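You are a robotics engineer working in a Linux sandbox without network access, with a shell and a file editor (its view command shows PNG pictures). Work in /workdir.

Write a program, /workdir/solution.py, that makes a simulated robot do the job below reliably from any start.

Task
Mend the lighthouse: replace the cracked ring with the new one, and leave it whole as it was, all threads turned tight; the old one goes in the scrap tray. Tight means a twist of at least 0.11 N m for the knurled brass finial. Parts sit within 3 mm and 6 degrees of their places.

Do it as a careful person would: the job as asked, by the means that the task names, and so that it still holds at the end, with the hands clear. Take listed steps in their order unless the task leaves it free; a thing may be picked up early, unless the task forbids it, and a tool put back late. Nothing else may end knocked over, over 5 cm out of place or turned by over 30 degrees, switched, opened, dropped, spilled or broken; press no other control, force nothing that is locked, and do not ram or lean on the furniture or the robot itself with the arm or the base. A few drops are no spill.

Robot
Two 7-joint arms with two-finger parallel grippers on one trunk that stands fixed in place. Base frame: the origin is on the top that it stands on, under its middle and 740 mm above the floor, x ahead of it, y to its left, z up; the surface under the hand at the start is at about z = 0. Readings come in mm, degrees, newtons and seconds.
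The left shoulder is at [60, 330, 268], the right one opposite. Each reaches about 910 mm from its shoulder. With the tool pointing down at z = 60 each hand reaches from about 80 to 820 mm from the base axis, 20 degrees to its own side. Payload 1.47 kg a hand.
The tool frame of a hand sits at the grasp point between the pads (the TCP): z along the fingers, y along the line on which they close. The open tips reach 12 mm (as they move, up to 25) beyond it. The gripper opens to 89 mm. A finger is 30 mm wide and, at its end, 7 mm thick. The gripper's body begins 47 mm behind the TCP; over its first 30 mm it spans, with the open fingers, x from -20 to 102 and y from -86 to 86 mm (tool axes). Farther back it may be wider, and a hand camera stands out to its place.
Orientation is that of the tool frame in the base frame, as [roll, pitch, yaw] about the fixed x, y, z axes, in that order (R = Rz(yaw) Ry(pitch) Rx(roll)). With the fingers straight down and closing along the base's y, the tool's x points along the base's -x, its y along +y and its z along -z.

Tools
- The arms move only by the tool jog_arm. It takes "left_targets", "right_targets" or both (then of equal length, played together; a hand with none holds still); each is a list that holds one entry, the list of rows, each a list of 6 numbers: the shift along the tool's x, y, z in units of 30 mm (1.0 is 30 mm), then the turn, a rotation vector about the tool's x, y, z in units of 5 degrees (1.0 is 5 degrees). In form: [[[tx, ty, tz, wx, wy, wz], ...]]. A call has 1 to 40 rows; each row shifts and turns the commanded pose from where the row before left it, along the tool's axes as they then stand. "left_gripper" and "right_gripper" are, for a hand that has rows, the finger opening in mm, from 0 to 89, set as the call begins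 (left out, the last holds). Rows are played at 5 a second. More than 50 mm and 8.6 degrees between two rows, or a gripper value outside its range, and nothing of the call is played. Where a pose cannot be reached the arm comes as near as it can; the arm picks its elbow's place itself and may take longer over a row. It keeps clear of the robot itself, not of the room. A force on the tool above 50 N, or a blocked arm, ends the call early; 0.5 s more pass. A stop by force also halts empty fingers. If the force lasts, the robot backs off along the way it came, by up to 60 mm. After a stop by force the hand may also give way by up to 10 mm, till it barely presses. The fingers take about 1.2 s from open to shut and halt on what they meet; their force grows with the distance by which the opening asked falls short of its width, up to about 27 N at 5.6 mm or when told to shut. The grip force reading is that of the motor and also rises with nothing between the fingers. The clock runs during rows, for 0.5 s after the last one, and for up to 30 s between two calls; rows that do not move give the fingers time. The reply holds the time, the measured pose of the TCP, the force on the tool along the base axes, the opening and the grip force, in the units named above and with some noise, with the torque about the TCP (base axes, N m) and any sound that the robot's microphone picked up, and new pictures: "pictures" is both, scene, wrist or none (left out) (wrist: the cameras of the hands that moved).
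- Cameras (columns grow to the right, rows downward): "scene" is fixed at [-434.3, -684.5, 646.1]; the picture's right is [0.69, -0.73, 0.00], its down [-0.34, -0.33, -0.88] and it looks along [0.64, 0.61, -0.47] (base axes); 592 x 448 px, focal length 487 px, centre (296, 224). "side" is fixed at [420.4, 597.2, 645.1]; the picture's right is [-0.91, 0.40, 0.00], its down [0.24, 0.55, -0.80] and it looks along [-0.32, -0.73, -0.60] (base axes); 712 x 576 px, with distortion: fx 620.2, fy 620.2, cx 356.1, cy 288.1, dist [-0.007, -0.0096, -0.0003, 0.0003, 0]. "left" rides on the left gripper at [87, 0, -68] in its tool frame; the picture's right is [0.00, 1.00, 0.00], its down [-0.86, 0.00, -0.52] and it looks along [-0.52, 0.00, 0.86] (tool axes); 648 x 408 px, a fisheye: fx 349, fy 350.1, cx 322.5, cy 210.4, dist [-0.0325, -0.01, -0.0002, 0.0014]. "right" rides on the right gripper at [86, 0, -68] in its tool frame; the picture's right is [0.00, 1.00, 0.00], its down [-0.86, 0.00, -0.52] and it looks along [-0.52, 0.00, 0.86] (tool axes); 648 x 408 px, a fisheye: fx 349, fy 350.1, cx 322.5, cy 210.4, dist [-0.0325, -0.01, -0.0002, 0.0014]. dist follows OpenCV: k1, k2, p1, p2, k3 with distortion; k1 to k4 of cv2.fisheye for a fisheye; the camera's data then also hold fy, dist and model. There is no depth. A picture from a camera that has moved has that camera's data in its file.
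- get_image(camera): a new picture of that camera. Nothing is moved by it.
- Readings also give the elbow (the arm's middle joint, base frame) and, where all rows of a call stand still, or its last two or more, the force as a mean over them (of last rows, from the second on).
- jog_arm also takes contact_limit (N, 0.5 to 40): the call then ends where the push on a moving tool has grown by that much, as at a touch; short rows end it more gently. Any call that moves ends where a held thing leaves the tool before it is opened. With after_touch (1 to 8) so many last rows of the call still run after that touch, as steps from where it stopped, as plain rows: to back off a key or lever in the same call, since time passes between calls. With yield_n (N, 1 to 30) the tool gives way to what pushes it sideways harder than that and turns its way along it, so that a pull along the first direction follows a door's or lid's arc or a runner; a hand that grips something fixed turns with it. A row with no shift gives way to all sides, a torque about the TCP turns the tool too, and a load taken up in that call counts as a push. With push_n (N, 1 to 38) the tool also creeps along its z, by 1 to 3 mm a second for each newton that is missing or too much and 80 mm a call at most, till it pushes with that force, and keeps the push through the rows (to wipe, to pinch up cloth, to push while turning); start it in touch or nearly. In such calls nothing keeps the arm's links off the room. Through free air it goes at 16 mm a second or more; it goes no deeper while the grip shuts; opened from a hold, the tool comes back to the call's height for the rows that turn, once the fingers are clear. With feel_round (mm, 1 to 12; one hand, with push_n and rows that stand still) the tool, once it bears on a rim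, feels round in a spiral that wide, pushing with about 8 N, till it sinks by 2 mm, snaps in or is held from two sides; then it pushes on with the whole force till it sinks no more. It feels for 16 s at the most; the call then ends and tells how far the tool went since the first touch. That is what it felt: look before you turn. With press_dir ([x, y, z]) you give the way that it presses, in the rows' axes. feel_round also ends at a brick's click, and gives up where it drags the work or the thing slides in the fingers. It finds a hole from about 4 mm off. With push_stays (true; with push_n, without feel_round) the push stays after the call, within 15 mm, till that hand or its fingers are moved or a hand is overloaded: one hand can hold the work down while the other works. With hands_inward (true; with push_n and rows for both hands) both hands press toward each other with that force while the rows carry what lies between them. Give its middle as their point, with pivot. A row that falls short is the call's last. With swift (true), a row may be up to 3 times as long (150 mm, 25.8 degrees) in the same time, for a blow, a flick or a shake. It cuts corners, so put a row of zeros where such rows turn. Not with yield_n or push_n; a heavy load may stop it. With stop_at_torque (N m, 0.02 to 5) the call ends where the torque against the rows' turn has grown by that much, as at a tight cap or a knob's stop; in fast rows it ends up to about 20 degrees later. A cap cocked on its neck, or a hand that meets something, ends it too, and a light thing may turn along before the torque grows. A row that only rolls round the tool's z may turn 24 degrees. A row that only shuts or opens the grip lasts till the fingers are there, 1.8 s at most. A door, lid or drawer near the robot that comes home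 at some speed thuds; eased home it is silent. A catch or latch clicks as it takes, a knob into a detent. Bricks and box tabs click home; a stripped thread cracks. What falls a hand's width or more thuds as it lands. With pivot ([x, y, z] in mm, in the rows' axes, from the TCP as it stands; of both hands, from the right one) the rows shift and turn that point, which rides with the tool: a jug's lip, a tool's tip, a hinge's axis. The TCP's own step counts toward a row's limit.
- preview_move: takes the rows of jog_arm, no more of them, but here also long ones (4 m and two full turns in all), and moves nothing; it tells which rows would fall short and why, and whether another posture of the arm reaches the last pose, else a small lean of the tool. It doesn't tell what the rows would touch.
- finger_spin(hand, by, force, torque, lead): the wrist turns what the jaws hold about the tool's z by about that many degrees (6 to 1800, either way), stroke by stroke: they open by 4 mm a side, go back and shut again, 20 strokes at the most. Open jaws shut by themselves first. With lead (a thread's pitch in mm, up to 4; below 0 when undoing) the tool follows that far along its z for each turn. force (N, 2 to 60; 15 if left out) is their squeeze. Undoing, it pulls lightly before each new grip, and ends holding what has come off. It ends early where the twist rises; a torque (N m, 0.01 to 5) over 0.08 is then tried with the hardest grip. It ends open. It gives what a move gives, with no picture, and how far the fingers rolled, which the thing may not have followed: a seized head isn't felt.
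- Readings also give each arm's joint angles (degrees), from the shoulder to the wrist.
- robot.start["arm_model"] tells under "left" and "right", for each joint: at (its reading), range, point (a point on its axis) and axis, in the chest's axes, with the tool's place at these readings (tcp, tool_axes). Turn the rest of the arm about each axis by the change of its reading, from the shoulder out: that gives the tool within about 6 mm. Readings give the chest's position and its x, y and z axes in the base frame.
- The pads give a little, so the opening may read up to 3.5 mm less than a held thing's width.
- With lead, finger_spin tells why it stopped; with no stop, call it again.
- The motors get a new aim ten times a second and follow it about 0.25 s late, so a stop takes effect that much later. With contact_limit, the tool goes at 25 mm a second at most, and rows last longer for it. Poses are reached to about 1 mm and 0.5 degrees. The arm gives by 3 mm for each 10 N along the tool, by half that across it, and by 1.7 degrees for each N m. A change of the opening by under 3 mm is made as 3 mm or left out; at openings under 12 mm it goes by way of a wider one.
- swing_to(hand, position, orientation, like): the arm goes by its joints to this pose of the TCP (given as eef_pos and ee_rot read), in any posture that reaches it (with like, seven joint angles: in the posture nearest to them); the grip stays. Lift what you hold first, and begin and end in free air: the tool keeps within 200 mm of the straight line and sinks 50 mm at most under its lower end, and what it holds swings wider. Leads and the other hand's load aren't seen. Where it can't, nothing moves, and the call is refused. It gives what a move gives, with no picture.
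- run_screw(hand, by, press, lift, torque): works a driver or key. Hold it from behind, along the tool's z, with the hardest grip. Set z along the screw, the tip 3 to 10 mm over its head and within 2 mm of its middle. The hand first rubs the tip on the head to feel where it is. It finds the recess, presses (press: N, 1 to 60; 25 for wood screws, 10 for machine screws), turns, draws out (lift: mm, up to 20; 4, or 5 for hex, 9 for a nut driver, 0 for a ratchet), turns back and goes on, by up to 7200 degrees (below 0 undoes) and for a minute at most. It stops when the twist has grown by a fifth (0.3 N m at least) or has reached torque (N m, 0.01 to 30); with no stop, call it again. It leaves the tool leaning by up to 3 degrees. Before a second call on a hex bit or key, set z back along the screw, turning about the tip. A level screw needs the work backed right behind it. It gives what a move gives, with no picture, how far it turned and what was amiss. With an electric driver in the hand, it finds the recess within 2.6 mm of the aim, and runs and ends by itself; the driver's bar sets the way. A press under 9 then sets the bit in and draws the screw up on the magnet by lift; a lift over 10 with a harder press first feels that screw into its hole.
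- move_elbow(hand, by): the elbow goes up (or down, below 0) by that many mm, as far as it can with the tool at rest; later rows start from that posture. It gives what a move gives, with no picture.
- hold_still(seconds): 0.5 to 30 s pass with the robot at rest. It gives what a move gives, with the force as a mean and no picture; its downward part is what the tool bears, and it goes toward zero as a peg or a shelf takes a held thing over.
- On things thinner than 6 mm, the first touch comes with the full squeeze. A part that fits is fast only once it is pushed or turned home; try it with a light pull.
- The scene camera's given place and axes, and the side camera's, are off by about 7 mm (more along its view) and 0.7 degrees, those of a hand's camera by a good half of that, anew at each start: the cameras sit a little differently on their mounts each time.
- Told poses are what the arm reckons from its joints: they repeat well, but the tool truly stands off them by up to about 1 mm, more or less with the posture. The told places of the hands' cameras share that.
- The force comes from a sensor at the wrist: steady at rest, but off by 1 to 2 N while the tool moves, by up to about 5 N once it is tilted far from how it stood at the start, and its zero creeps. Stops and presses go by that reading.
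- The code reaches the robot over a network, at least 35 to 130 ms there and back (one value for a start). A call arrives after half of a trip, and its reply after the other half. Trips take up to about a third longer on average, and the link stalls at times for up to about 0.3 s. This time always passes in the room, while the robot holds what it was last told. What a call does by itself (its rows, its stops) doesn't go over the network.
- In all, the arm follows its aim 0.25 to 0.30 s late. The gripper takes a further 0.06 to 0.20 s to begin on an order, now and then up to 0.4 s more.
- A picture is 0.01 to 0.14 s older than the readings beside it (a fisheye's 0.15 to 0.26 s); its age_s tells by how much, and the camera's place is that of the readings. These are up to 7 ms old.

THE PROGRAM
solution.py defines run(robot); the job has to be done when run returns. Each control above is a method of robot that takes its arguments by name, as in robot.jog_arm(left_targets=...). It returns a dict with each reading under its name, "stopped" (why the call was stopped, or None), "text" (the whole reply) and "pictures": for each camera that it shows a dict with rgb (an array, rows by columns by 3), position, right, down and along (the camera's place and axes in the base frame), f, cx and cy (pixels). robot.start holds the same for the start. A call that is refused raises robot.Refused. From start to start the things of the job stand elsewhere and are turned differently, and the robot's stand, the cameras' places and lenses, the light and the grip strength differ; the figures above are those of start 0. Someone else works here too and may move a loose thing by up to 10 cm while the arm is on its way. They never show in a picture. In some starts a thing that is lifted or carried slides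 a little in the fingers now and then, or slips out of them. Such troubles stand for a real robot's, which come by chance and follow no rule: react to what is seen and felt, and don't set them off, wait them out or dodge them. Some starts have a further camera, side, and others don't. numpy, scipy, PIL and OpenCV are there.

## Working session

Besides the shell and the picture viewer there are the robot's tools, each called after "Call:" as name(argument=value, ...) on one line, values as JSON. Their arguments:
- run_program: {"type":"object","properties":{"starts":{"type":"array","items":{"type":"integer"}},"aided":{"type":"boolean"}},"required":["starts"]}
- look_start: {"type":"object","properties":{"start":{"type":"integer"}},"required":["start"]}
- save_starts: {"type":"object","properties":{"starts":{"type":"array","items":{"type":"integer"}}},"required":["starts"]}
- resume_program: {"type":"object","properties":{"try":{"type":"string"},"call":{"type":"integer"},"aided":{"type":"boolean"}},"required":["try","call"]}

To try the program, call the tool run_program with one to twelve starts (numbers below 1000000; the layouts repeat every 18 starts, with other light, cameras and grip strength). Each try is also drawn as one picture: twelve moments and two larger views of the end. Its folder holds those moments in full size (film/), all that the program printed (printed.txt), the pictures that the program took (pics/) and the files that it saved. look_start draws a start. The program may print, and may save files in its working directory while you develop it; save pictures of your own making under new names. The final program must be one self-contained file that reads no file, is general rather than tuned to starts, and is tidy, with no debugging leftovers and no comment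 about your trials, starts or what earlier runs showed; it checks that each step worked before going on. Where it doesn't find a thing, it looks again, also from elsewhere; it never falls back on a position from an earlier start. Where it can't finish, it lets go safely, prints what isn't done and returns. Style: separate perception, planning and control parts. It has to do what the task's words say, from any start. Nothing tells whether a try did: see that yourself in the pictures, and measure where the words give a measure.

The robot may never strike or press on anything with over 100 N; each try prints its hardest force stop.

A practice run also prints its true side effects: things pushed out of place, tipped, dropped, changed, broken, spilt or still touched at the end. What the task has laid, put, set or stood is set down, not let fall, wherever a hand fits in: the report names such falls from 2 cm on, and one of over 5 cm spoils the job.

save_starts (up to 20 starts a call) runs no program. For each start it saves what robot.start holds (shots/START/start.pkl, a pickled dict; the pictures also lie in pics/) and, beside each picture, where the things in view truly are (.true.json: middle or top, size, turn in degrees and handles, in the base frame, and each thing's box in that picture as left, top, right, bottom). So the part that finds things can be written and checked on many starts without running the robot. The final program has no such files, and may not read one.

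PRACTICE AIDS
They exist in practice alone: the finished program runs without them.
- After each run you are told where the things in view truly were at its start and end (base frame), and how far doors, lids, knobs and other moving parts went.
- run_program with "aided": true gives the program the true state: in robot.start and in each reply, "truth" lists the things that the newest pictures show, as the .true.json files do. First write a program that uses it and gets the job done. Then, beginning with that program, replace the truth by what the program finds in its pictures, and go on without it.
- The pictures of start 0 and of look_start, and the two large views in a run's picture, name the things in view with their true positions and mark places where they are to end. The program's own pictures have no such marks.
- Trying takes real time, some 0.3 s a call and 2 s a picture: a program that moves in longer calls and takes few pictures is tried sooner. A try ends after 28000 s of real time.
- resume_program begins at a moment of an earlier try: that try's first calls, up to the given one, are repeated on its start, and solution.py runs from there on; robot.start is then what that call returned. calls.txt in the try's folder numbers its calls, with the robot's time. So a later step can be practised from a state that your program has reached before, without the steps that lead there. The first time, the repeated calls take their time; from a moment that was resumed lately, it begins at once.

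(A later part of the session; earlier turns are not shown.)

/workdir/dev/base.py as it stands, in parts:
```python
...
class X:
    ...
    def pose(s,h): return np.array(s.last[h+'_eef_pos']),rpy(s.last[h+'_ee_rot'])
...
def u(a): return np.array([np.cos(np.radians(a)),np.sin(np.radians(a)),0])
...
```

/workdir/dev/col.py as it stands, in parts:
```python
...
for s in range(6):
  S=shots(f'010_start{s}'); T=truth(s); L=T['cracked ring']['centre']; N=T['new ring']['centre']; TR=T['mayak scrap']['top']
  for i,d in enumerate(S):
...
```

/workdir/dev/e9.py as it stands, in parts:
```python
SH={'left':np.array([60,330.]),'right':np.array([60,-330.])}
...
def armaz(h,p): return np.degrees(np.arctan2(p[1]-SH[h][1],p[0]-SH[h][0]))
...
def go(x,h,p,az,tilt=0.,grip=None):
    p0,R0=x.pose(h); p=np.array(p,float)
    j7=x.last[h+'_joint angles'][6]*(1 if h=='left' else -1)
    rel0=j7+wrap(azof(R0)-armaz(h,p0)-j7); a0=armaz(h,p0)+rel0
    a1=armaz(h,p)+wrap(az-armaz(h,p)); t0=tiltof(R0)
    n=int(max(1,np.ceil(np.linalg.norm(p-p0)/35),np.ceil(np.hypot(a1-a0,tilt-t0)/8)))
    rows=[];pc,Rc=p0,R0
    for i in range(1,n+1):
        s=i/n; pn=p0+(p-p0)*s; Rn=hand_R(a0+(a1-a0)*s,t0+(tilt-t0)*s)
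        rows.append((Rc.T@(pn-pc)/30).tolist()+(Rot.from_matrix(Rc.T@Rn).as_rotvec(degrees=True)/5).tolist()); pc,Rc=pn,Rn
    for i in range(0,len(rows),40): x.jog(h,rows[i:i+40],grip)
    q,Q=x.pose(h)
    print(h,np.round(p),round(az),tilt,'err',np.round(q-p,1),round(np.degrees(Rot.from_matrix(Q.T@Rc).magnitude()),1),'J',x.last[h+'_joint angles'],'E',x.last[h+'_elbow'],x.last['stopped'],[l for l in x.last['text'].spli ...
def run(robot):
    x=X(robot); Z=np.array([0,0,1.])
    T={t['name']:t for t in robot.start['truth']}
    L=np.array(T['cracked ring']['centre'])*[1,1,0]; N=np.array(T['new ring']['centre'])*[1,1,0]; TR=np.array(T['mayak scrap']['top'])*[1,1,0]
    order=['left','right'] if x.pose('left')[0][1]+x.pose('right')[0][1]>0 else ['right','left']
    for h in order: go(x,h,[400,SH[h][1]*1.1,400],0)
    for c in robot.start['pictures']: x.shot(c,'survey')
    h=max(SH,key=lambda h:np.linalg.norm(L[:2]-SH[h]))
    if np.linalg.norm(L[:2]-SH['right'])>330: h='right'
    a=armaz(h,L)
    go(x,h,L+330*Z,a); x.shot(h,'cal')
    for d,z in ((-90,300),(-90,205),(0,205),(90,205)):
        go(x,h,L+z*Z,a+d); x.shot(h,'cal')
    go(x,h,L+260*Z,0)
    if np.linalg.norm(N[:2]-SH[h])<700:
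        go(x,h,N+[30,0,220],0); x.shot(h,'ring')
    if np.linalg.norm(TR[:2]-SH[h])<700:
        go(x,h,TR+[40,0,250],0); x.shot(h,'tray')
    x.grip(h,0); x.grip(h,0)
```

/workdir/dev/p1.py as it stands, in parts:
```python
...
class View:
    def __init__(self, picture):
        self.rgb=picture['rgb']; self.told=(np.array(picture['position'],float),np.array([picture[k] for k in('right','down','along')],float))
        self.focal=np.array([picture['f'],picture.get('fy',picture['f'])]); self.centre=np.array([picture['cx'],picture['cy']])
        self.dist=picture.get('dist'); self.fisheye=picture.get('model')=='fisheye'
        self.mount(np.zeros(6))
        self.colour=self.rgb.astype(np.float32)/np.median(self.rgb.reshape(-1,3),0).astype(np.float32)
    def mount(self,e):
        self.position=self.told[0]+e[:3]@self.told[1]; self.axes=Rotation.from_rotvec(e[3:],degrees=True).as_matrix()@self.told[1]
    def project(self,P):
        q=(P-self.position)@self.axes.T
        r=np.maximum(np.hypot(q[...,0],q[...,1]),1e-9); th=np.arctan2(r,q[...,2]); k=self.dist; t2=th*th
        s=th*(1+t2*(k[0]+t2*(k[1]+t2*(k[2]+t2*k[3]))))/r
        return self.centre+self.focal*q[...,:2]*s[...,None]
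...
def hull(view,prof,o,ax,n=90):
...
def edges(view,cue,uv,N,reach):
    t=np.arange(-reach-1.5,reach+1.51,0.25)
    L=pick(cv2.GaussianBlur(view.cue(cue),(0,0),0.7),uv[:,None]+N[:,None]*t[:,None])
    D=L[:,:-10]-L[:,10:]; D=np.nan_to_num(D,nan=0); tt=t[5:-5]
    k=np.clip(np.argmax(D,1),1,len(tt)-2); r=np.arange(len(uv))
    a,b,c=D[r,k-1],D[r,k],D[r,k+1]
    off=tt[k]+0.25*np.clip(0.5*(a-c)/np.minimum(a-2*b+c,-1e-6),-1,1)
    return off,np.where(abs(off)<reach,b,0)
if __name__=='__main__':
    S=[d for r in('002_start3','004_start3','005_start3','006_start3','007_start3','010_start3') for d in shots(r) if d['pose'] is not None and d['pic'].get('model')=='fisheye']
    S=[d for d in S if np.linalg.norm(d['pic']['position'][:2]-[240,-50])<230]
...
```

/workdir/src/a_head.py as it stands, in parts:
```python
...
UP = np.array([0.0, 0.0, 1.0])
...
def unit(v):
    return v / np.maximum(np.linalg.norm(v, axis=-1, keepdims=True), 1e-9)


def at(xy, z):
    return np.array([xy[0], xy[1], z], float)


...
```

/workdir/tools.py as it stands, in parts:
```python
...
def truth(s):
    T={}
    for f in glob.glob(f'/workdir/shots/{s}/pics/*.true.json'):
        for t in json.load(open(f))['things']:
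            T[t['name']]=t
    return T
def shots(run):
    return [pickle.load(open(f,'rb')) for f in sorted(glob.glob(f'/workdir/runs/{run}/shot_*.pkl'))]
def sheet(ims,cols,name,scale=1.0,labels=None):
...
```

```bash
cd /workdir
cat > dev/p5.py <<'EOF'
from p1 import *
np.set_printoptions(suppress=True,precision=2,linewidth=200)
S=[d for r in('002_start3','005_start3','006_start3','007_start3') for d in shots(r) if d['pose'] is not None and d['pic'].get('model')=='fisheye' and np.linalg.norm(d['pic']['position']-d['pose'][0])<120]
V=[View(d['pic']) for d in S]
p,R=S[0]['pose']; M=V[0].told[1]@R; c=np.mean([(v.told[0]-d['pose'][0])@d['pose'][1] for v,d in zip(V,S)],0)
for v,d in zip(V,S):
    p,R=d['pose']; v.told=(p+R@c,v.told[1]); v.mount(np.array([-2.2,1.7,3.5,0.15,-0.3,0.5]))
def fit(name,prof0,cue,free,h,hole,maxd=200):
    prof0=np.array(prof0,float); items=[]
    for v,d in zip(V,S):
        T={t['name']:t for t in d['truth']}
        if name not in T: continue
        o=np.array(T[name]['centre'])-[0,0,h/2]
        uv=v.project(o+[0,0,h/2])
        if np.linalg.norm(o-v.position)>maxd or abs(uv[0]-324)>200 or not 60<uv[1]<340: continue
        if o[2]>1 and 'held' not in d['tag'] and 'up' not in d['tag']: continue
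        if o[2]>1 and np.linalg.norm(o[:2]-d['pose'][0][:2])>12: continue
        if o[2]>1 and not -45<o[2]-d['pose'][0][2]<0: continue
        items.append([v,o,d['tag']])
    n=len(items); x=np.r_[[prof0[i] for i in free],hole if hole else [],np.zeros(3*n)]; k=len(free); kh=k+(2 if hole else 0)
    for reach in (8,5,3,2,2):
        obs=[]
        prof=prof0.copy()
        for j,i in enumerate(free): prof[i]=x[j]
        for j,(v,o,tag) in enumerate(items):
            oo=o+x[kh+3*j:kh+3*j+3]
            Q,uv,N=hull(v,prof,oo,UP); off,cc=edges(v,cue,uv,N,reach)
            q=Q-oo; rz=np.c_[np.hypot(q[:,0],q[:,1]),q[:,2]]; dd=np.linalg.norm(rz[:,None]-prof[None],axis=2); idx=dd.argmin(1)
            ok=(cc>0.08)&(dd.min(1)<0.1)&(abs(N[:,0])<0.9)
            U=unit(q*[1,1,0]); ob=[U[ok],idx[ok],(uv+N*off[:,None])[ok],N[ok]]
            if hole:
                Q,uv,N=hull(v,[x[k:kh]],oo,UP,16); off,cc=edges(v,'dark',uv,N,reach); ok=cc>0.04
                ob=[np.r_[a,b] for a,b in zip(ob,[unit((Q-oo)*[1,1,0])[ok],np.full(ok.sum(),len(prof)),(uv+N*off[:,None])[ok],N[ok]])]
            obs.append(ob)
        def res(x):
            prof=prof0.copy()
            for j,i in enumerate(free): prof[i]=x[j]
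            if hole: prof=np.r_[prof,[x[k:kh]]]
            out=[]
            for j,((v,o,tag),(U,idx,uv,N)) in enumerate(zip(items,obs)):
                out.append(np.sum((v.project(o+x[kh+3*j:kh+3*j+3]+U*prof[idx,:1]+UP*prof[idx,1:])-uv)*N,1))
            return out+[x[kh:]*np.concatenate([[.3,.3,2 if o[2]<1 else .5] for v,o,t in items])]
        x=least_squares(lambda x:np.concatenate(res(x)),x,loss='soft_l1',f_scale=0.4).x
    print(name,dict(zip(free,x[:k].round(2).tolist())),x[k:kh])
    for j,(it,r) in enumerate(zip(items,res(x))): print('    ',it[2],x[kh+3*j:kh+3*j+3],len(r),round(np.median(abs(r)),2),end=';')
    print()
fit('new ring',[(27.5,0),(24.5,30)],'red',[(0,0),(1,0)],30,(3.7,30),230)
fit('lighthouse roof',[(24,0),(24,8),(7,20)],'green',[(0,0),(1,0),(1,1)],20,(3.7,20),230)
fit('railed gallery',[(29,0),(29,20)],'dark',[(0,0),(1,0),(1,1)],20,(3.7,7),230)
fit('lighthouse lantern',[(16.5,4),(16.3,28)],'yellow',[(0,0),(0,1),(1,0)],28,(3.7,28),230)
fit('knurled brass finial',[(11.3,3),(11.3,14),(0.5,22)],'yellow',[(0,0),(0,1),(1,1)],22,None,230)
EOF
cd dev && python3 p5.py | cut -c1-900
```

```text
new ring {(0, 0): 27.73, (1, 0): 23.63} [ 3.6  30.03]
     i [-0.7  -1.56 -0.86] 73 0.12;     j [-0.33 -1.32  0.03] 74 0.13;     new [0.7  0.46 0.17] 73 0.17;     new_held [ 0.44 -1.37  0.26] 74 0.13;     new_up [ 0.49 -1.07 -0.38] 74 0.15;
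lighthouse roof {(0, 0): 21.63, (1, 0): 24.55, (1, 1): 7.8} [ 3.48 19.52]
     roof_held [-3.17  5.16  6.74] 27 0.22;     roof_up [-3.86  4.88  6.27] 43 0.26;     roof_up2 [-3.4   4.65  6.1 ] 44 0.32;     roof_down [ 0.86 -2.84  0.25] 25 0.23;     roof_down2 [-0.9  -3.37 -2.23] 82 0.19;     lantern_down [-1.33 -1.95 -0.06] 77 0.17;     gallery_down2 [ 2.35 -3.89  0.05] 54 0.1;     lantern_table [ 0.06 -0.69 -0.4 ] 80 0.14;     roof_table [ 1.12 -1.25  0.69] 66 0.12;     roof_held [-3.84  4.82  6.56] 47 0.25;
railed gallery {(0, 0): 29.72, (1, 0): 29.31, (1, 1): 18.28} [3.62 5.42]
     gallery_held [ 0.77 -2.77  0.16] 60 0.2;     gallery_up [ 0.8  -2.74  0.4 ] 73 0.13;     gallery_up2 [ 1.52 -3.58 -0.33] 72 0.17;     gallery_down [ 1.09 -3.2   0.44] 74 0.15;     gallery_down2 [ 2.   -2.32 -0.02] 73 0.14;     gallery_table [ 2.21 -1.86  0.03] 79 0.12;     gallery_held [ 1.35 -3.38  0.46] 73 0.17;
lighthouse lantern {(0, 0): 17.46, (0, 1): 4.35, (1, 0): 17.05} [ 3.56 28.05]
     lantern_held [ 0.69 -1.68 -0.05] 54 0.19;     lantern_up [-0.14 -1.03 -0.04] 67 0.14;     lantern_up2 [ 0.65 -1.31 -0.06] 65 0.15;     lantern_down [ 0.67 -2.02  0.43] 67 0.08;     lantern_down2 [ 0.5  -2.07 -0.45] 66 0.16;     lantern_table [ 2.01 -0.94  0.55] 67 0.14;     lantern_held [-0.07 -1.69  0.63] 65 0.1;
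knurled brass finial {(0, 0): 11.01, (0, 1): 3.8, (1, 1): 13.87} []
     finial_down [ 0.59 -0.02  1.21] 47 0.19;     finial_down2 [ 0.15 -0.97  0.03] 59 0.14;     roof_down2 [-0.27 -3.83 -2.54] 56 0.16;     lantern_down [-0.15 -1.81  0.05] 49 0.2;     lantern_down2 [-0.21 -1.69 -0.01] 56 0.16;     lantern_table [ 1.14 -0.42  0.47] 56 0.21;     roof_table [ 1.91 -1.96 -0.39] 49 0.2;     finial_table [ 0.66  0.26 -0.1 ] 59 0.15;     finial_held [-0.97 -0.3   1.06] 35 0.27;
```

```bash
cd /workdir && python3 - <<'EOF'
e9=open('/workdir/dev/e9.py').read().split('def run')[0].replace("    print(h,np.round(p),round(az)","    if np.linalg.norm(q-p)>3: print(h,np.round(p),round(az)")
open('/workdir/dev/e11.py','w').write(e9+'''
def run(robot):
    x=X(robot); Z=np.array([0,0,1.])
    T={t['name']:t for t in robot.start['truth']}
    L=np.array(T['cracked ring']['centre'])*[1,1,0]; N=np.array(T['new ring']['centre'])*[1,1,0]
    order=['left','right'] if x.pose('left')[0][1]+x.pose('right')[0][1]>0 else ['right','left']
    for h in order: go(x,h,[400,SH[h][1]*1.1,400],0)
    def shot(tag,p,az,tilt=0):
        go(x,h,p,az,tilt)
        ps=[]
        for i in range(4):
            x.last=robot.hold_still(seconds=0.5); ps.append(x.last[h+'_eef_pos']+x.last[h+'_ee_rot'])
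        if tag=='cal0': print(np.array(ps))
        x.shot(h,tag)
    h='right'; a=armaz(h,L)
    shot('cal0',L+300*Z,a)
    for d in (-90,0,90): shot('cal',L+195*Z,a+d)
    shot('cal',L+260*Z,a+90)
    shot('cal',L+220*Z,a,-27)
    shot('cal',L+220*Z+60*u(a+90),a)
    shot('cal',L+163*Z,a)
    shot('side',L+200*Z+20*u(a),a,20)
    shot('side',L+165*Z+15*u(a),a,25)
    shot('side',L+200*Z+20*u(a),a,20)
    shot('ring',N+200*Z,a)
    shot('ring',N+100*Z,a)
    go(x,h,N+250*Z,a)
''')
EOF
cat dev/base.py dev/e11.py > solution.py
```

```text
(no output)
```

Call:
run_program(starts=[3,4,5], aided=true)

```text
start 3: the program ran to its end; ended at 93 s after 81 calls; force stops 0; side effects: none; picture: runs/013_start3/film.png
truly, at the start (base frame, mm): new ring middle [198.0, 76.0, 15.0], turned -116.0 degrees; railed gallery middle [240.0, -50.0, 92.0], turned -90.0 degrees; lighthouse lantern middle [240.0, -50.0, 103.0], turned -90.0 degrees; lighthouse roof middle [240.0, -50.0, 127.0], turned -90.0 degrees; knurled brass finial middle [240.0, -50.0, 148.0], turned -90.0 degrees; cracked ring middle [240.0, -50.0, 67.0], turned -90.0 degrees; mayak scrap top [194.0, 274.0, 4.0], turned -105.0 degrees; leaflet middle [468.0, -180.0, 133.0], turned -99.0 degrees; lighthouse rock middle [240.0, -50.0, 73.0], turned -90.0 degrees; scrap tray middle [194.0, 274.0, 13.0], turned -105.0 degrees; glue bottle middle [645.0, 350.0, 60.0], turned -90.0 degrees
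truly, at the end (base frame, mm): new ring middle [198.0, 76.0, 15.0], turned -116.0 degrees; railed gallery middle [240.0, -50.0, 92.0], turned -90.0 degrees; lighthouse lantern middle [240.0, -50.0, 103.0], turned -90.0 degrees; lighthouse roof middle [240.0, -50.0, 127.0], turned -90.0 degrees; knurled brass finial middle [240.0, -50.0, 148.0], turned -90.0 degrees; cracked ring middle [240.0, -50.0, 67.0], turned -90.0 degrees; mayak scrap top [194.0, 274.0, 4.0], turned -105.0 degrees; lighthouse rock middle [240.0, -50.0, 73.0], turned -90.0 degrees; scrap tray middle [194.0, 274.0, 13.0], turned -105.0 degrees; leaflet middle [468.0, -180.0, 133.0], turned -99.0 degrees; glue bottle middle [645.0, 350.0, 60.0], turned -90.0 degrees; paint pot middle [635.0, 450.0, 26.0], turned -60.0 degrees
[[241.2 -49.5 299.3 179.8   0.   57. ]
 [241.2 -49.5 299.3 179.8   0.   57. ]
 [241.2 -49.5 299.3 179.8   0.   57. ]
 [241.2 -49.5 299.3 179.8   0.   57. ]]

start 4: the program ran to its end; ended at 94 s after 81 calls; force stops 0; side effects: none; picture: runs/013_start4/film.png
truly, at the start (base frame, mm): new ring middle [293.0, 54.0, 15.0], turned -179.0 degrees; railed gallery middle [240.0, -50.0, 92.0], turned -90.0 degrees; lighthouse lantern middle [240.0, -50.0, 103.0], turned -90.0 degrees; lighthouse roof middle [240.0, -50.0, 127.0], turned -90.0 degrees; knurled brass finial middle [240.0, -50.0, 148.0], turned -90.0 degrees; cracked ring middle [240.0, -50.0, 67.0], turned -90.0 degrees; mayak scrap top [154.0, 159.0, 4.0], turned -113.0 degrees; leaflet middle [508.0, -346.0, 133.0], turned -77.0 degrees; lighthouse rock middle [240.0, -50.0, 73.0], turned -90.0 degrees; scrap tray middle [154.0, 159.0, 13.0], turned -113.0 degrees
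truly, at the end (base frame, mm): new ring middle [293.0, 54.0, 15.0], turned -179.0 degrees; railed gallery middle [240.0, -50.0, 92.0], turned -90.0 degrees; lighthouse lantern middle [240.0, -50.0, 103.0], turned -90.0 degrees; lighthouse roof middle [240.0, -50.0, 127.0], turned -90.0 degrees; knurled brass finial middle [240.0, -50.0, 148.0], turned -90.0 degrees; cracked ring middle [240.0, -50.0, 67.0], turned -90.0 degrees; mayak scrap top [154.0, 159.0, 4.0], turned -113.0 degrees; lighthouse rock middle [240.0, -50.0, 73.0], turned -90.0 degrees; scrap tray middle [154.0, 159.0, 13.0], turned -113.0 degrees; glue bottle middle [645.0, 350.0, 60.0], turned -90.0 degrees; paint pot middle [635.0, 450.0, 26.0], turned -60.0 degrees
[[239.8 -49.4 299.6 179.9   0.   57. ]
 [239.8 -49.4 299.6 179.9   0.   57. ]
 [239.8 -49.4 299.6 179.9   0.   57. ]
 [239.8 -49.4 299.6 179.9   0.   57. ]]

start 5: the program ran to its end; ended at 92 s after 81 calls; force stops 0; side effects: none; picture: runs/013_start5/film.png
truly, at the start (base frame, mm): new ring middle [246.0, 26.0, 15.0], turned 131.0 degrees; railed gallery middle [190.0, -100.0, 92.0], turned -90.0 degrees; lighthouse lantern middle [190.0, -100.0, 103.0], turned -90.0 degrees; lighthouse roof middle [190.0, -100.0, 127.0], turned -90.0 degrees; knurled brass finial middle [190.0, -100.0, 148.0], turned -90.0 degrees; cracked ring middle [190.0, -100.0, 67.0], turned -90.0 degrees; mayak scrap top [206.0, 245.0, 4.0], turned -118.0 degrees; leaflet middle [467.0, -394.0, 133.0], turned -90.0 degrees; lighthouse rock middle [190.0, -100.0, 73.0], turned -90.0 degrees
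truly, at the end (base frame, mm): new ring middle [246.0, 26.0, 15.0], turned 131.0 degrees; railed gallery middle [190.0, -100.0, 92.0], turned -90.0 degrees; lighthouse lantern middle [190.0, -100.0, 103.0], turned -90.0 degrees; lighthouse roof middle [190.0, -100.0, 127.0], turned -90.0 degrees; knurled brass finial middle [190.0, -100.0, 148.0], turned -90.0 degrees; cracked ring middle [190.0, -100.0, 67.0], turned -90.0 degrees; mayak scrap top [206.0, 245.0, 4.0], turned -118.0 degrees; lighthouse rock middle [190.0, -100.0, 73.0], turned -90.0 degrees; scrap tray middle [206.0, 245.0, 13.0], turned -118.0 degrees; glue bottle middle [595.0, 300.0, 60.0], turned -90.0 degrees; paint pot middle [585.0, 400.0, 26.0], turned -60.0 degrees
[[ 189.6 -100.1  298.8 -180.     0.    60.2]
 [ 189.6 -100.1  298.8 -180.     0.    60.2]
 [ 189.6 -100.1  298.8 -180.     0.    60.2]
 [ 189.7 -100.1  298.8 -180.     0.    60.2]]
```

```bash
cd /workdir && cat > dev/p6.py <<'EOF'
from p1 import *
np.set_printoptions(suppress=True,precision=2,linewidth=200)
def run(S,L,mode,free=True,show=False):
    V=[View(d['pic']) for d in S]
    p,R=S[0]['pose']; M=V[0].told[1]@R; c=np.mean([(v.told[0]-d['pose'][0])@d['pose'][1] for v,d in zip(V,S)],0)
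    for v,d in zip(V,S):
        p,R=d['pose']
        if mode=='tcp': v.told=(p+R@c,M@R.T)
        if mode=='mix': v.told=(p+R@c,v.told[1])
    x=np.array([0,0,0,0,0,0,L[0],L[1],70,11.5,0]); f0=V[0].focal.copy()
    for reach in (10,6,3,2):
        obs=[]
        for v in V:
            v.mount(x[:6]); Q,uv,N=hull(v,[(x[8],0)],at(x[6:8],x[9]),UP)
            off,cc=edges(v,'blue',uv,N,reach+2); ok=cc>0.15
            obs.append((unit(Q-at(x[6:8],x[9]))[ok],(uv+N*off[:,None])[ok],N[ok]))
        def res(x):
            out=[]
            for v,(U,uv,N) in zip(V,obs):
                v.focal=f0*(1+x[10]/100)
                v.mount(x[:6]); out.append(np.sum((v.project(at(x[6:8],x[9])+U*x[8])-uv)*N,1))
            return out+[np.array([x[10]*100] if free==1 else [] if free==2 else [(x[8]-70)*100,(x[9]-12)*10,x[10]*100])]
        x=least_squares(lambda x:np.concatenate(res(x)),x,loss='soft_l1',f_scale=0.3).x
    print(mode,len(V),x-np.r_[np.zeros(6),L[:2],0,0,0],round(np.median(abs(np.concatenate(res(x)))),3))
    if show:
        print('    ',end='')
        for r,(U,uv,N) in zip(res(x),obs):
            if len(r)>20: print(least_squares(lambda p:(N@p[:2]+p[2]-r),np.zeros(3),loss='soft_l1',f_scale=0.2).x.round(1),end='')
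        print()
    return V
if __name__=='__main__':
  for s in (3,4,5):
    S=shots(f'013_start{s}')
    print(s)
    for m in ('told','tcp','mix'): run(S,truth(s)['cracked ring']['centre'],m,1,True)
    run(S,truth(s)['cracked ring']['centre'],'told',2)
  S=shots('013_start3'); sheet([S[9]['pic']['rgb'][60:408,170:480],S[7]['pic']['rgb'][60:408,170:480]],2,'a',3)
EOF
cd dev && python3 p6.py | cut -c1-260
```

```text
3
told 13 [-1.89  1.17  3.14  0.06 -0.14  0.21 -0.96  0.3  69.9  10.51  0.  ] 0.139
    [0.1 0.  0.1][-0.2  0.  -0. ][ 0.2  0.  -0. ][-0.1 -0.2 -0. ][0.1 0.1 0.1][0.1 0.1 0. ][-0.1 -0.   0. ][-0.2 -0.1  0. ][ 0.1  0.1 -0. ][-0.1  0.3 -0. ][ 0.2 -0.2 -0. ][-0.   0.1 -0. ][-0.1 -0.1 -0.2]
tcp 13 [-0.8   1.28  4.11  0.05 -0.1   0.18 -0.28 -0.54 69.8   9.98 -0.  ] 0.135
    [ 0.2 -0.1  0. ][-0.1 -0.1  0. ][ 0.2 -0.2 -0.1][ 0.  -0.1  0. ][0.1 0.1 0.2][-0.   0.1  0.1][-0.1 -0.  -0.1][-0.1  0.1 -0. ][-0.1  0.2 -0.1][-0.2  0.1 -0.1][ 0.1  0.  -0.1][-0.2 -0.  -0. ][ 0.1 -0.1 -0.1]
mix 13 [-0.98  1.14  3.99  0.02 -0.13  0.25 -0.14 -0.32 69.83  9.93 -0.  ] 0.145
    [ 0.4 -0.   0.1][-0.   0.1  0. ][-0.1 -0.2 -0.1][-0. -0.  0.][-0.1  0.1  0.1][-0.2  0.   0.1][ 0.1 -0.1 -0.1][0.1 0.2 0. ][-0.1  0.1 -0. ][-0.   0.2  0. ][-0.1 -0.3 -0. ][-0.   0.1 -0. ][ 0.  -0.2 -0.1]
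told 13 [-1.91  1.2   2.97  0.06 -0.15  0.22 -0.96  0.3  69.89 10.51  0.06] 0.139
4
told 13 [ -3.3   -2.24 -12.67  -0.06   0.35  -0.2    1.03   0.6   69.92  10.36  -0.  ] 0.146
    [ 0.  -0.1  0. ][-0.3 -0.  -0.1][-0.1  0.  -0.1][-0.1 -0.1  0. ][ 0.  -0.1  0.1][ 0.2 -0.  -0. ][ 0.  0. -0.][ 0.1 -0.  -0.2][ 0.2 -0.1 -0. ][-0.  -0.1  0.1][-0.   0.3  0.1][-0.1  0.2  0. ][-0.1 -0.   0.1]
tcp 13 [ -4.31  -3.06 -11.39   0.03   0.32  -0.23  -0.28   0.25  69.96   9.05  -0.  ] 0.152
    [0.  0.2 0.1][-0.2 -0.2 -0. ][-0.1  0.  -0.1][ 0.  -0.1  0.1][ 0.1 -0.   0.1][ 0.2 -0.  -0.1][-0.1 -0.2  0. ][-0.4  0.2 -0. ][ 0.2  0.  -0. ][0.2 0.  0. ][-0.  -0.   0.1][ 0.   0.2 -0.1][-0.2 -0.1 -0.1]
mix 13 [ -4.12  -3.15 -11.51   0.05   0.3   -0.21   0.02   0.23  70.05   8.72  -0.  ] 0.155
    [-0.   0.   0.1][-0.3 -0.  -0. ][ 0.1 -0.2 -0.1][-0.1 -0.2  0. ][ 0.1 -0.1  0.1][ 0.3  0.  -0.1][ 0.1 -0.   0. ][-0.2  0.2 -0.1][ 0.   0.2 -0. ][ 0.2 -0.2  0. ][-0.   0.2  0.1][-0.1  0.3 -0. ][-0.1 -0.2 -0. ]
told 13 [ -3.25  -2.29 -11.97  -0.04   0.36  -0.2    1.02   0.59  69.93  10.38  -0.26] 0.15
5
told 13 [-5.99  1.92  3.54 -0.4  -0.4   0.26  0.69 -1.55 69.79 10.39 -0.  ] 0.161
    [-0.1 -0.1  0.1][ 0.3  0.2 -0.1][ 0. -0.  0.][-0.   0.2 -0. ][-0.1  0.2  0.1][ 0.2 -0.   0. ][ 0.1 -0.1 -0. ][-0.1 -0.2 -0. ][0.3 0.1 0. ][-0.1 -0.1 -0. ][-0.2 -0.1  0.1][-0.1  0.2 -0. ][-0.4 -0.2 -0.1]
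tcp 13 [-6.32  1.03  4.22 -0.35 -0.26  0.2  -0.07 -0.89 69.76  9.47  0.  ] 0.165
    [0.3 0.  0. ][ 0.1 -0.1  0. ][-0.1 -0.2 -0. ][0.4 0.1 0. ][-0.3  0.3  0.2][-0.   0.1 -0. ][-0.3 -0.1 -0. ][ 0.2 -0.1  0.1][-0.   0.1 -0.1][-0.2  0.2 -0.1][-0.1 -0.1  0. ][-0.1 -0.  -0.1][-0.2 -0.1 -0.2]
mix 13 [-6.16  0.88  4.03 -0.34 -0.3   0.22  0.08 -0.95 69.86  9.26  0.  ] 0.146
    [0.1 0.1 0.1][ 0.1 -0.1  0. ][ 0.   0.1 -0. ][ 0.1  0.1 -0. ][-0.1  0.1  0.2][ 0.2 -0.1 -0. ][-0.1  0.1  0. ][ 0.3 -0.2  0.1][-0.4  0.  -0.1][-0.1  0.  -0.1][ 0.  -0.3  0. ][-0.3  0.1 -0. ][-0.2 -0.1 -0.2]
told 13 [-5.97  1.92  3.82 -0.4  -0.4   0.26  0.69 -1.55 69.8  10.4  -0.11] 0.162
```

View /workdir/v/a.png

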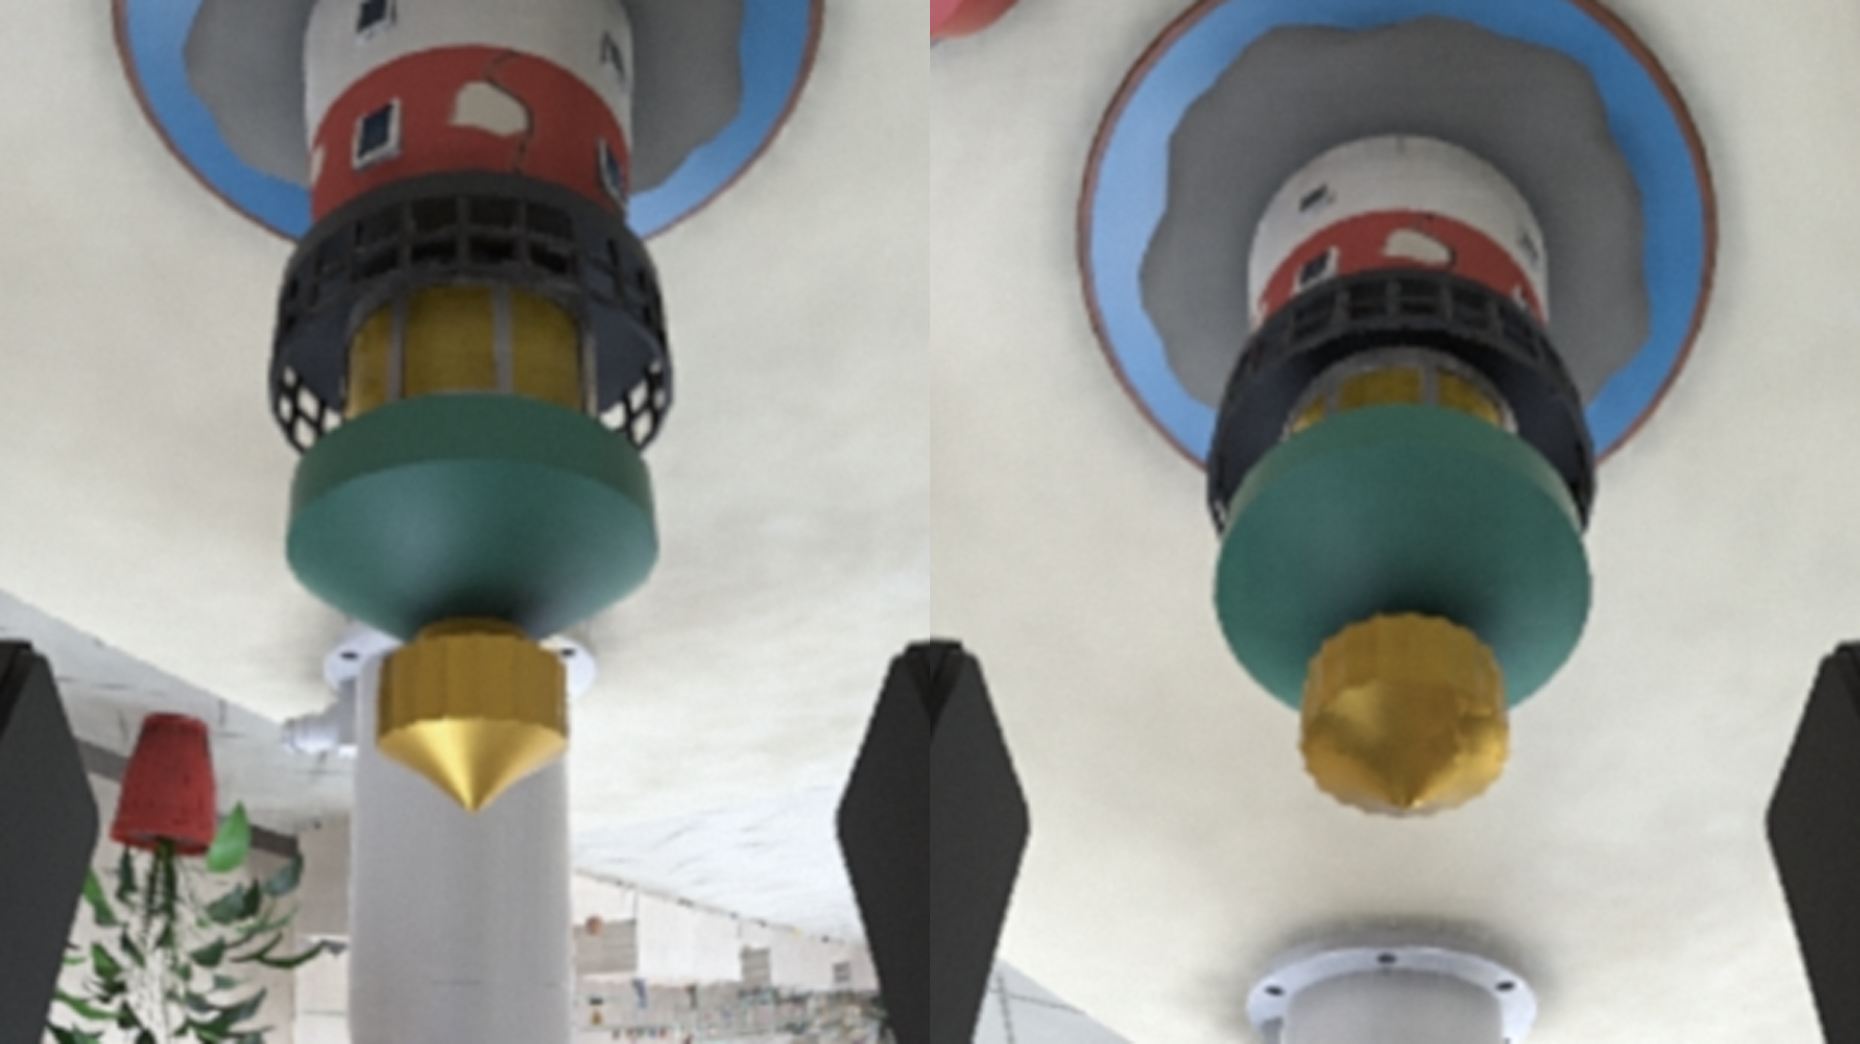

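```bash
cd /workdir && cat dev/e5.py | cut -c1-200 | head -50; grep -n "grip\|move" runs/006_start3/printed.txt | cut -c1-170 | sed -n 1,26p
```

```text
def run(robot):
    x=X(robot); h='right'
    L=np.array([240.,-50,0]); Z=np.array([0,0,1.]); N=np.array([198.,76,0]); TR=np.array([194.,274,0])
    R=hand_R(120,-27)
    off=-R@np.array([3,0,10.])   # grasp point -> TCP
    x.move(h,L+200*Z+off,R,grip=76); x.shot(h,'tilt_above')
    x.move(h,L+(52+19)*Z+off,R,step=10,contact_limit=5); x.shot(h,'tilt_at')
    x.grip(h,0); x.shot(h,'tilt_held'); tr(x,'cracked')
    x.move(h,L+(152+19)*Z+off,R,step=5,contact_limit=10); x.shot(h,'old_up'); tr(x,'cracked','rock')
    x.move(h,L+220*Z,R); x.shot(h,'old_up')
    x.move(h,TR+200*Z,R); x.shot(h,'old_tray')
    x.move(h,TR+(4+19+10)*Z+off,R)
    x.move(h,TR+(4+19-5)*Z+off,R,step=1.5,contact_limit=2.5); tr(x,'cracked')
    x.grip(h,68); x.move(h,TR+100*Z,R); x.shot(h,'tray'); tr(x,'cracked','scrap tray')
    x.move(h,N+150*Z+off,R,grip=76); x.shot(h,'new')
    x.move(h,N+80*Z+off,R); x.shot(h,'new')
    x.move(h,N+19*Z+off,R,step=10,contact_limit=5); x.grip(h,0); x.shot(h,'new_held'); tr(x,'new')
    x.move(h,N+200*Z+off,R); x.shot(h,'new_up'); tr(x,'new')
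    x.move(h,L+200*Z+off,R)
    for d in ([0,0,0],[1,0,0],[0,1,0],[-1,0,0],[0,-1,0],[2,0,0],[0,2,0],[-2,0,0],[0,-2,0],[3,0,0],[0,3,0],[0,0,0]):
        print('offset',d)
        P=L+d+off
        x.move(h,P+(152+19)*Z,R); x.move(h,P+(150+19)*Z,R)
        x.move(h,P+(132+19)*Z,R,step=1.5,contact_limit=4); tr(x,'new','rock')
        if d==[0,0,0]: x.shot(h,'new_in')
        x.move(h,P+(152+19)*Z,R,step=5)
    x.move(h,P+(130+19)*Z,R,step=1.5,contact_limit=4)
    x.move(h,P+(45+19)*Z,R,step=3,contact_limit=4); tr(x,'new','rock')
    x.grip(h,76); x.move(h,L+200*Z+off,R,step=10); x.shot(h,'new_on'); tr(x,'new','rock')
1:move right [243.6 -56.2 207.5] err [-0.   0.1 -0.5] 0.1 F [-0.3, 0.5, 0.0] T [-0.07, -0.04, 0.0] op 76.0 0.0 J7 -89.9 
2:move right [243.6 -56.2  78.5] err [-0.4 -0.3  0.4] 0.4 F [-0.3, 0.3, 0.3] T [-0.05, -0.04, 0.0] op 76.0 0.0 J7 -112.2 
3:grip 0 52.7 21.7 [-0.5, -0.1, 0.7] [0.01, -0.02, -0.01] [243.2, -56.5, 78.8]
5:move right [243.6 -56.2 178.5] err [ 0.2 -0.1  0.5] 0.0 F [-0.1, 0.3, -1.3] T [-0.03, -0.02, 0.0] op 52.7 21.5 J7 -93.1 
7:move right [240. -50. 220.] err [-0.4 -0.6 -0.4] 0.0 F [-0.1, 0.3, -1.1] T [-0.04, -0.02, 0.0] op 52.7 22.0 J7 -88.0 
8:move right [194. 274. 200.] err [2.6 1.4 0.4] 0.3 F [-0.2, 0.3, -0.7] T [-0.04, -0.05, -0.01] op 52.7 21.9 J7 -67.9 
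9:move right [197.6 267.8  40.5] err [-0.3 -0.5 -0.6] 0.3 F [-0.6, 0.4, -0.9] T [-0.08, -0.09, -0.02] op 52.7 21.5 J7 -84.7 
10:move right [197.6 267.8  25.5] err [ 0.3 -0.2  5.9] 0.4 F [0.0, 0.9, 0.2] T [-0.07, -0.01, -0.01] op 52.7 21.7 J7 -84.9 stopped in row 9 (right hand): the force on the
12:grip 68 68.0 0.1 [-0.1, 0.3, 0.1] [-0.06, -0.02, 0.01] [197.9, 267.6, 31.4]
13:move right [194. 274. 100.] err [ 0.5 -0.8  0. ] 0.3 F [-0.4, 0.2, -0.3] T [-0.02, -0.04, -0.02] op 68.0 0.0 J7 -76.8 
15:move right [201.6  69.8 157.5] err [-0.5  0.4 -0.2] 0.2 F [0.0, 0.6, 0.0] T [-0.08, 0.0, 0.02] op 76.0 0.2 J7 -88.9 
16:move right [201.6  69.8  87.5] err [ 0.6 -0.1 -0. ] 0.3 F [0.4, 0.5, 0.1] T [-0.08, 0.04, 0.03] op 76.0 0.1 J7 -102.5 
17:move right [201.6  69.8  26.5] err [-0.7 -0.6  0.2] 0.1 F [0.1, 0.3, 0.3] T [-0.06, 0.0, 0.02] op 76.0 0.1 J7 -119.6 
18:grip 0 52.7 21.9 [-0.5, -0.6, 3.4] [-0.09, -0.01, 0.0] [200.8, 69.3, 27.1]
20:move right [201.6  69.8 207.5] err [ 0.3 -0.2  0.1] 0.2 F [-0.1, 0.1, -0.3] T [-0.04, -0.03, 0.0] op 52.7 21.5 J7 -80.9 
22:move right [243.6 -56.2 207.5] err [-0.1 -0.6 -1.2] 0.3 F [0.1, 1.0, -0.6] T [-0.13, 0.0, 0.04] op 52.7 21.5 J7 -91.1 
24:move right [243.6 -56.2 178.5] err [-0.5  0.5  0.3] 0.4 F [0.1, 0.2, -0.6] T [-0.03, 0.01, 0.02] op 52.7 21.2 J7 -94.1 
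25:move right [243.6 -56.2 176.5] err [0.8 0.3 0.7] 0.4 F [-0.2, 0.2, -0.2] T [-0.06, -0.04, 0.01] op 52.7 21.7 J7 -94.7 
26:move right [243.6 -56.2 158.5] err [-0.4  0.3 -0.4] 0.2 F [0.5, 0.4, -0.2] T [-0.07, 0.01, 0.03] op 52.7 21.5 J7 -96.7 
28:move right [243.6 -56.2 178.5] err [-0.7  0.1  0.3] 0.1 F [-0.3, 0.3, -0.6] T [-0.05, -0.05, -0.01] op 52.7 21.5 J7 -94.0 
30:move right [244.6 -56.2 178.5] err [ 0.3 -0.1 -0.5] 0.2 F [0.2, 0.2, -0.3] T [-0.05, 0.01, 0.01] op 52.7 21.5 J7 -94.3 
31:move right [244.6 -56.2 176.5] err [-0.7  0.1  0.3] 0.4 F [0.1, 0.5, -0.5] T [-0.09, 0.01, 0.03] op 52.7 20.8 J7 -94.8 
32:move right [244.6 -56.2 158.5] err [-0.3 -0.4  2.3] 0.2 F [-0.6, 0.9, 0.0] T [-0.05, -0.03, 0.01] op 52.7 21.3 J7 -96.6 stopped in row 13 (right hand): the force on th
34:move right [244.6 -56.2 178.5] err [ 0.1 -0.6  0.1] 0.1 F [-0.2, 0.1, -0.2] T [-0.03, -0.05, -0.01] op 52.7 22.0 J7 -94.3 
36:move right [243.6 -55.2 178.5] err [-0.  -0.2 -0.3] 0.4 F [0.2, 0.2, -0.5] T [-0.04, 0.01, 0.03] op 52.7 21.9 J7 -94.6 
37:move right [243.6 -55.2 176.5] err [ 0.3 -0.3  0.6] 0.2 F [0.0, 0.4, -0.2] T [-0.08, -0.02, 0.02] op 52.7 21.7 J7 -94.3 
```

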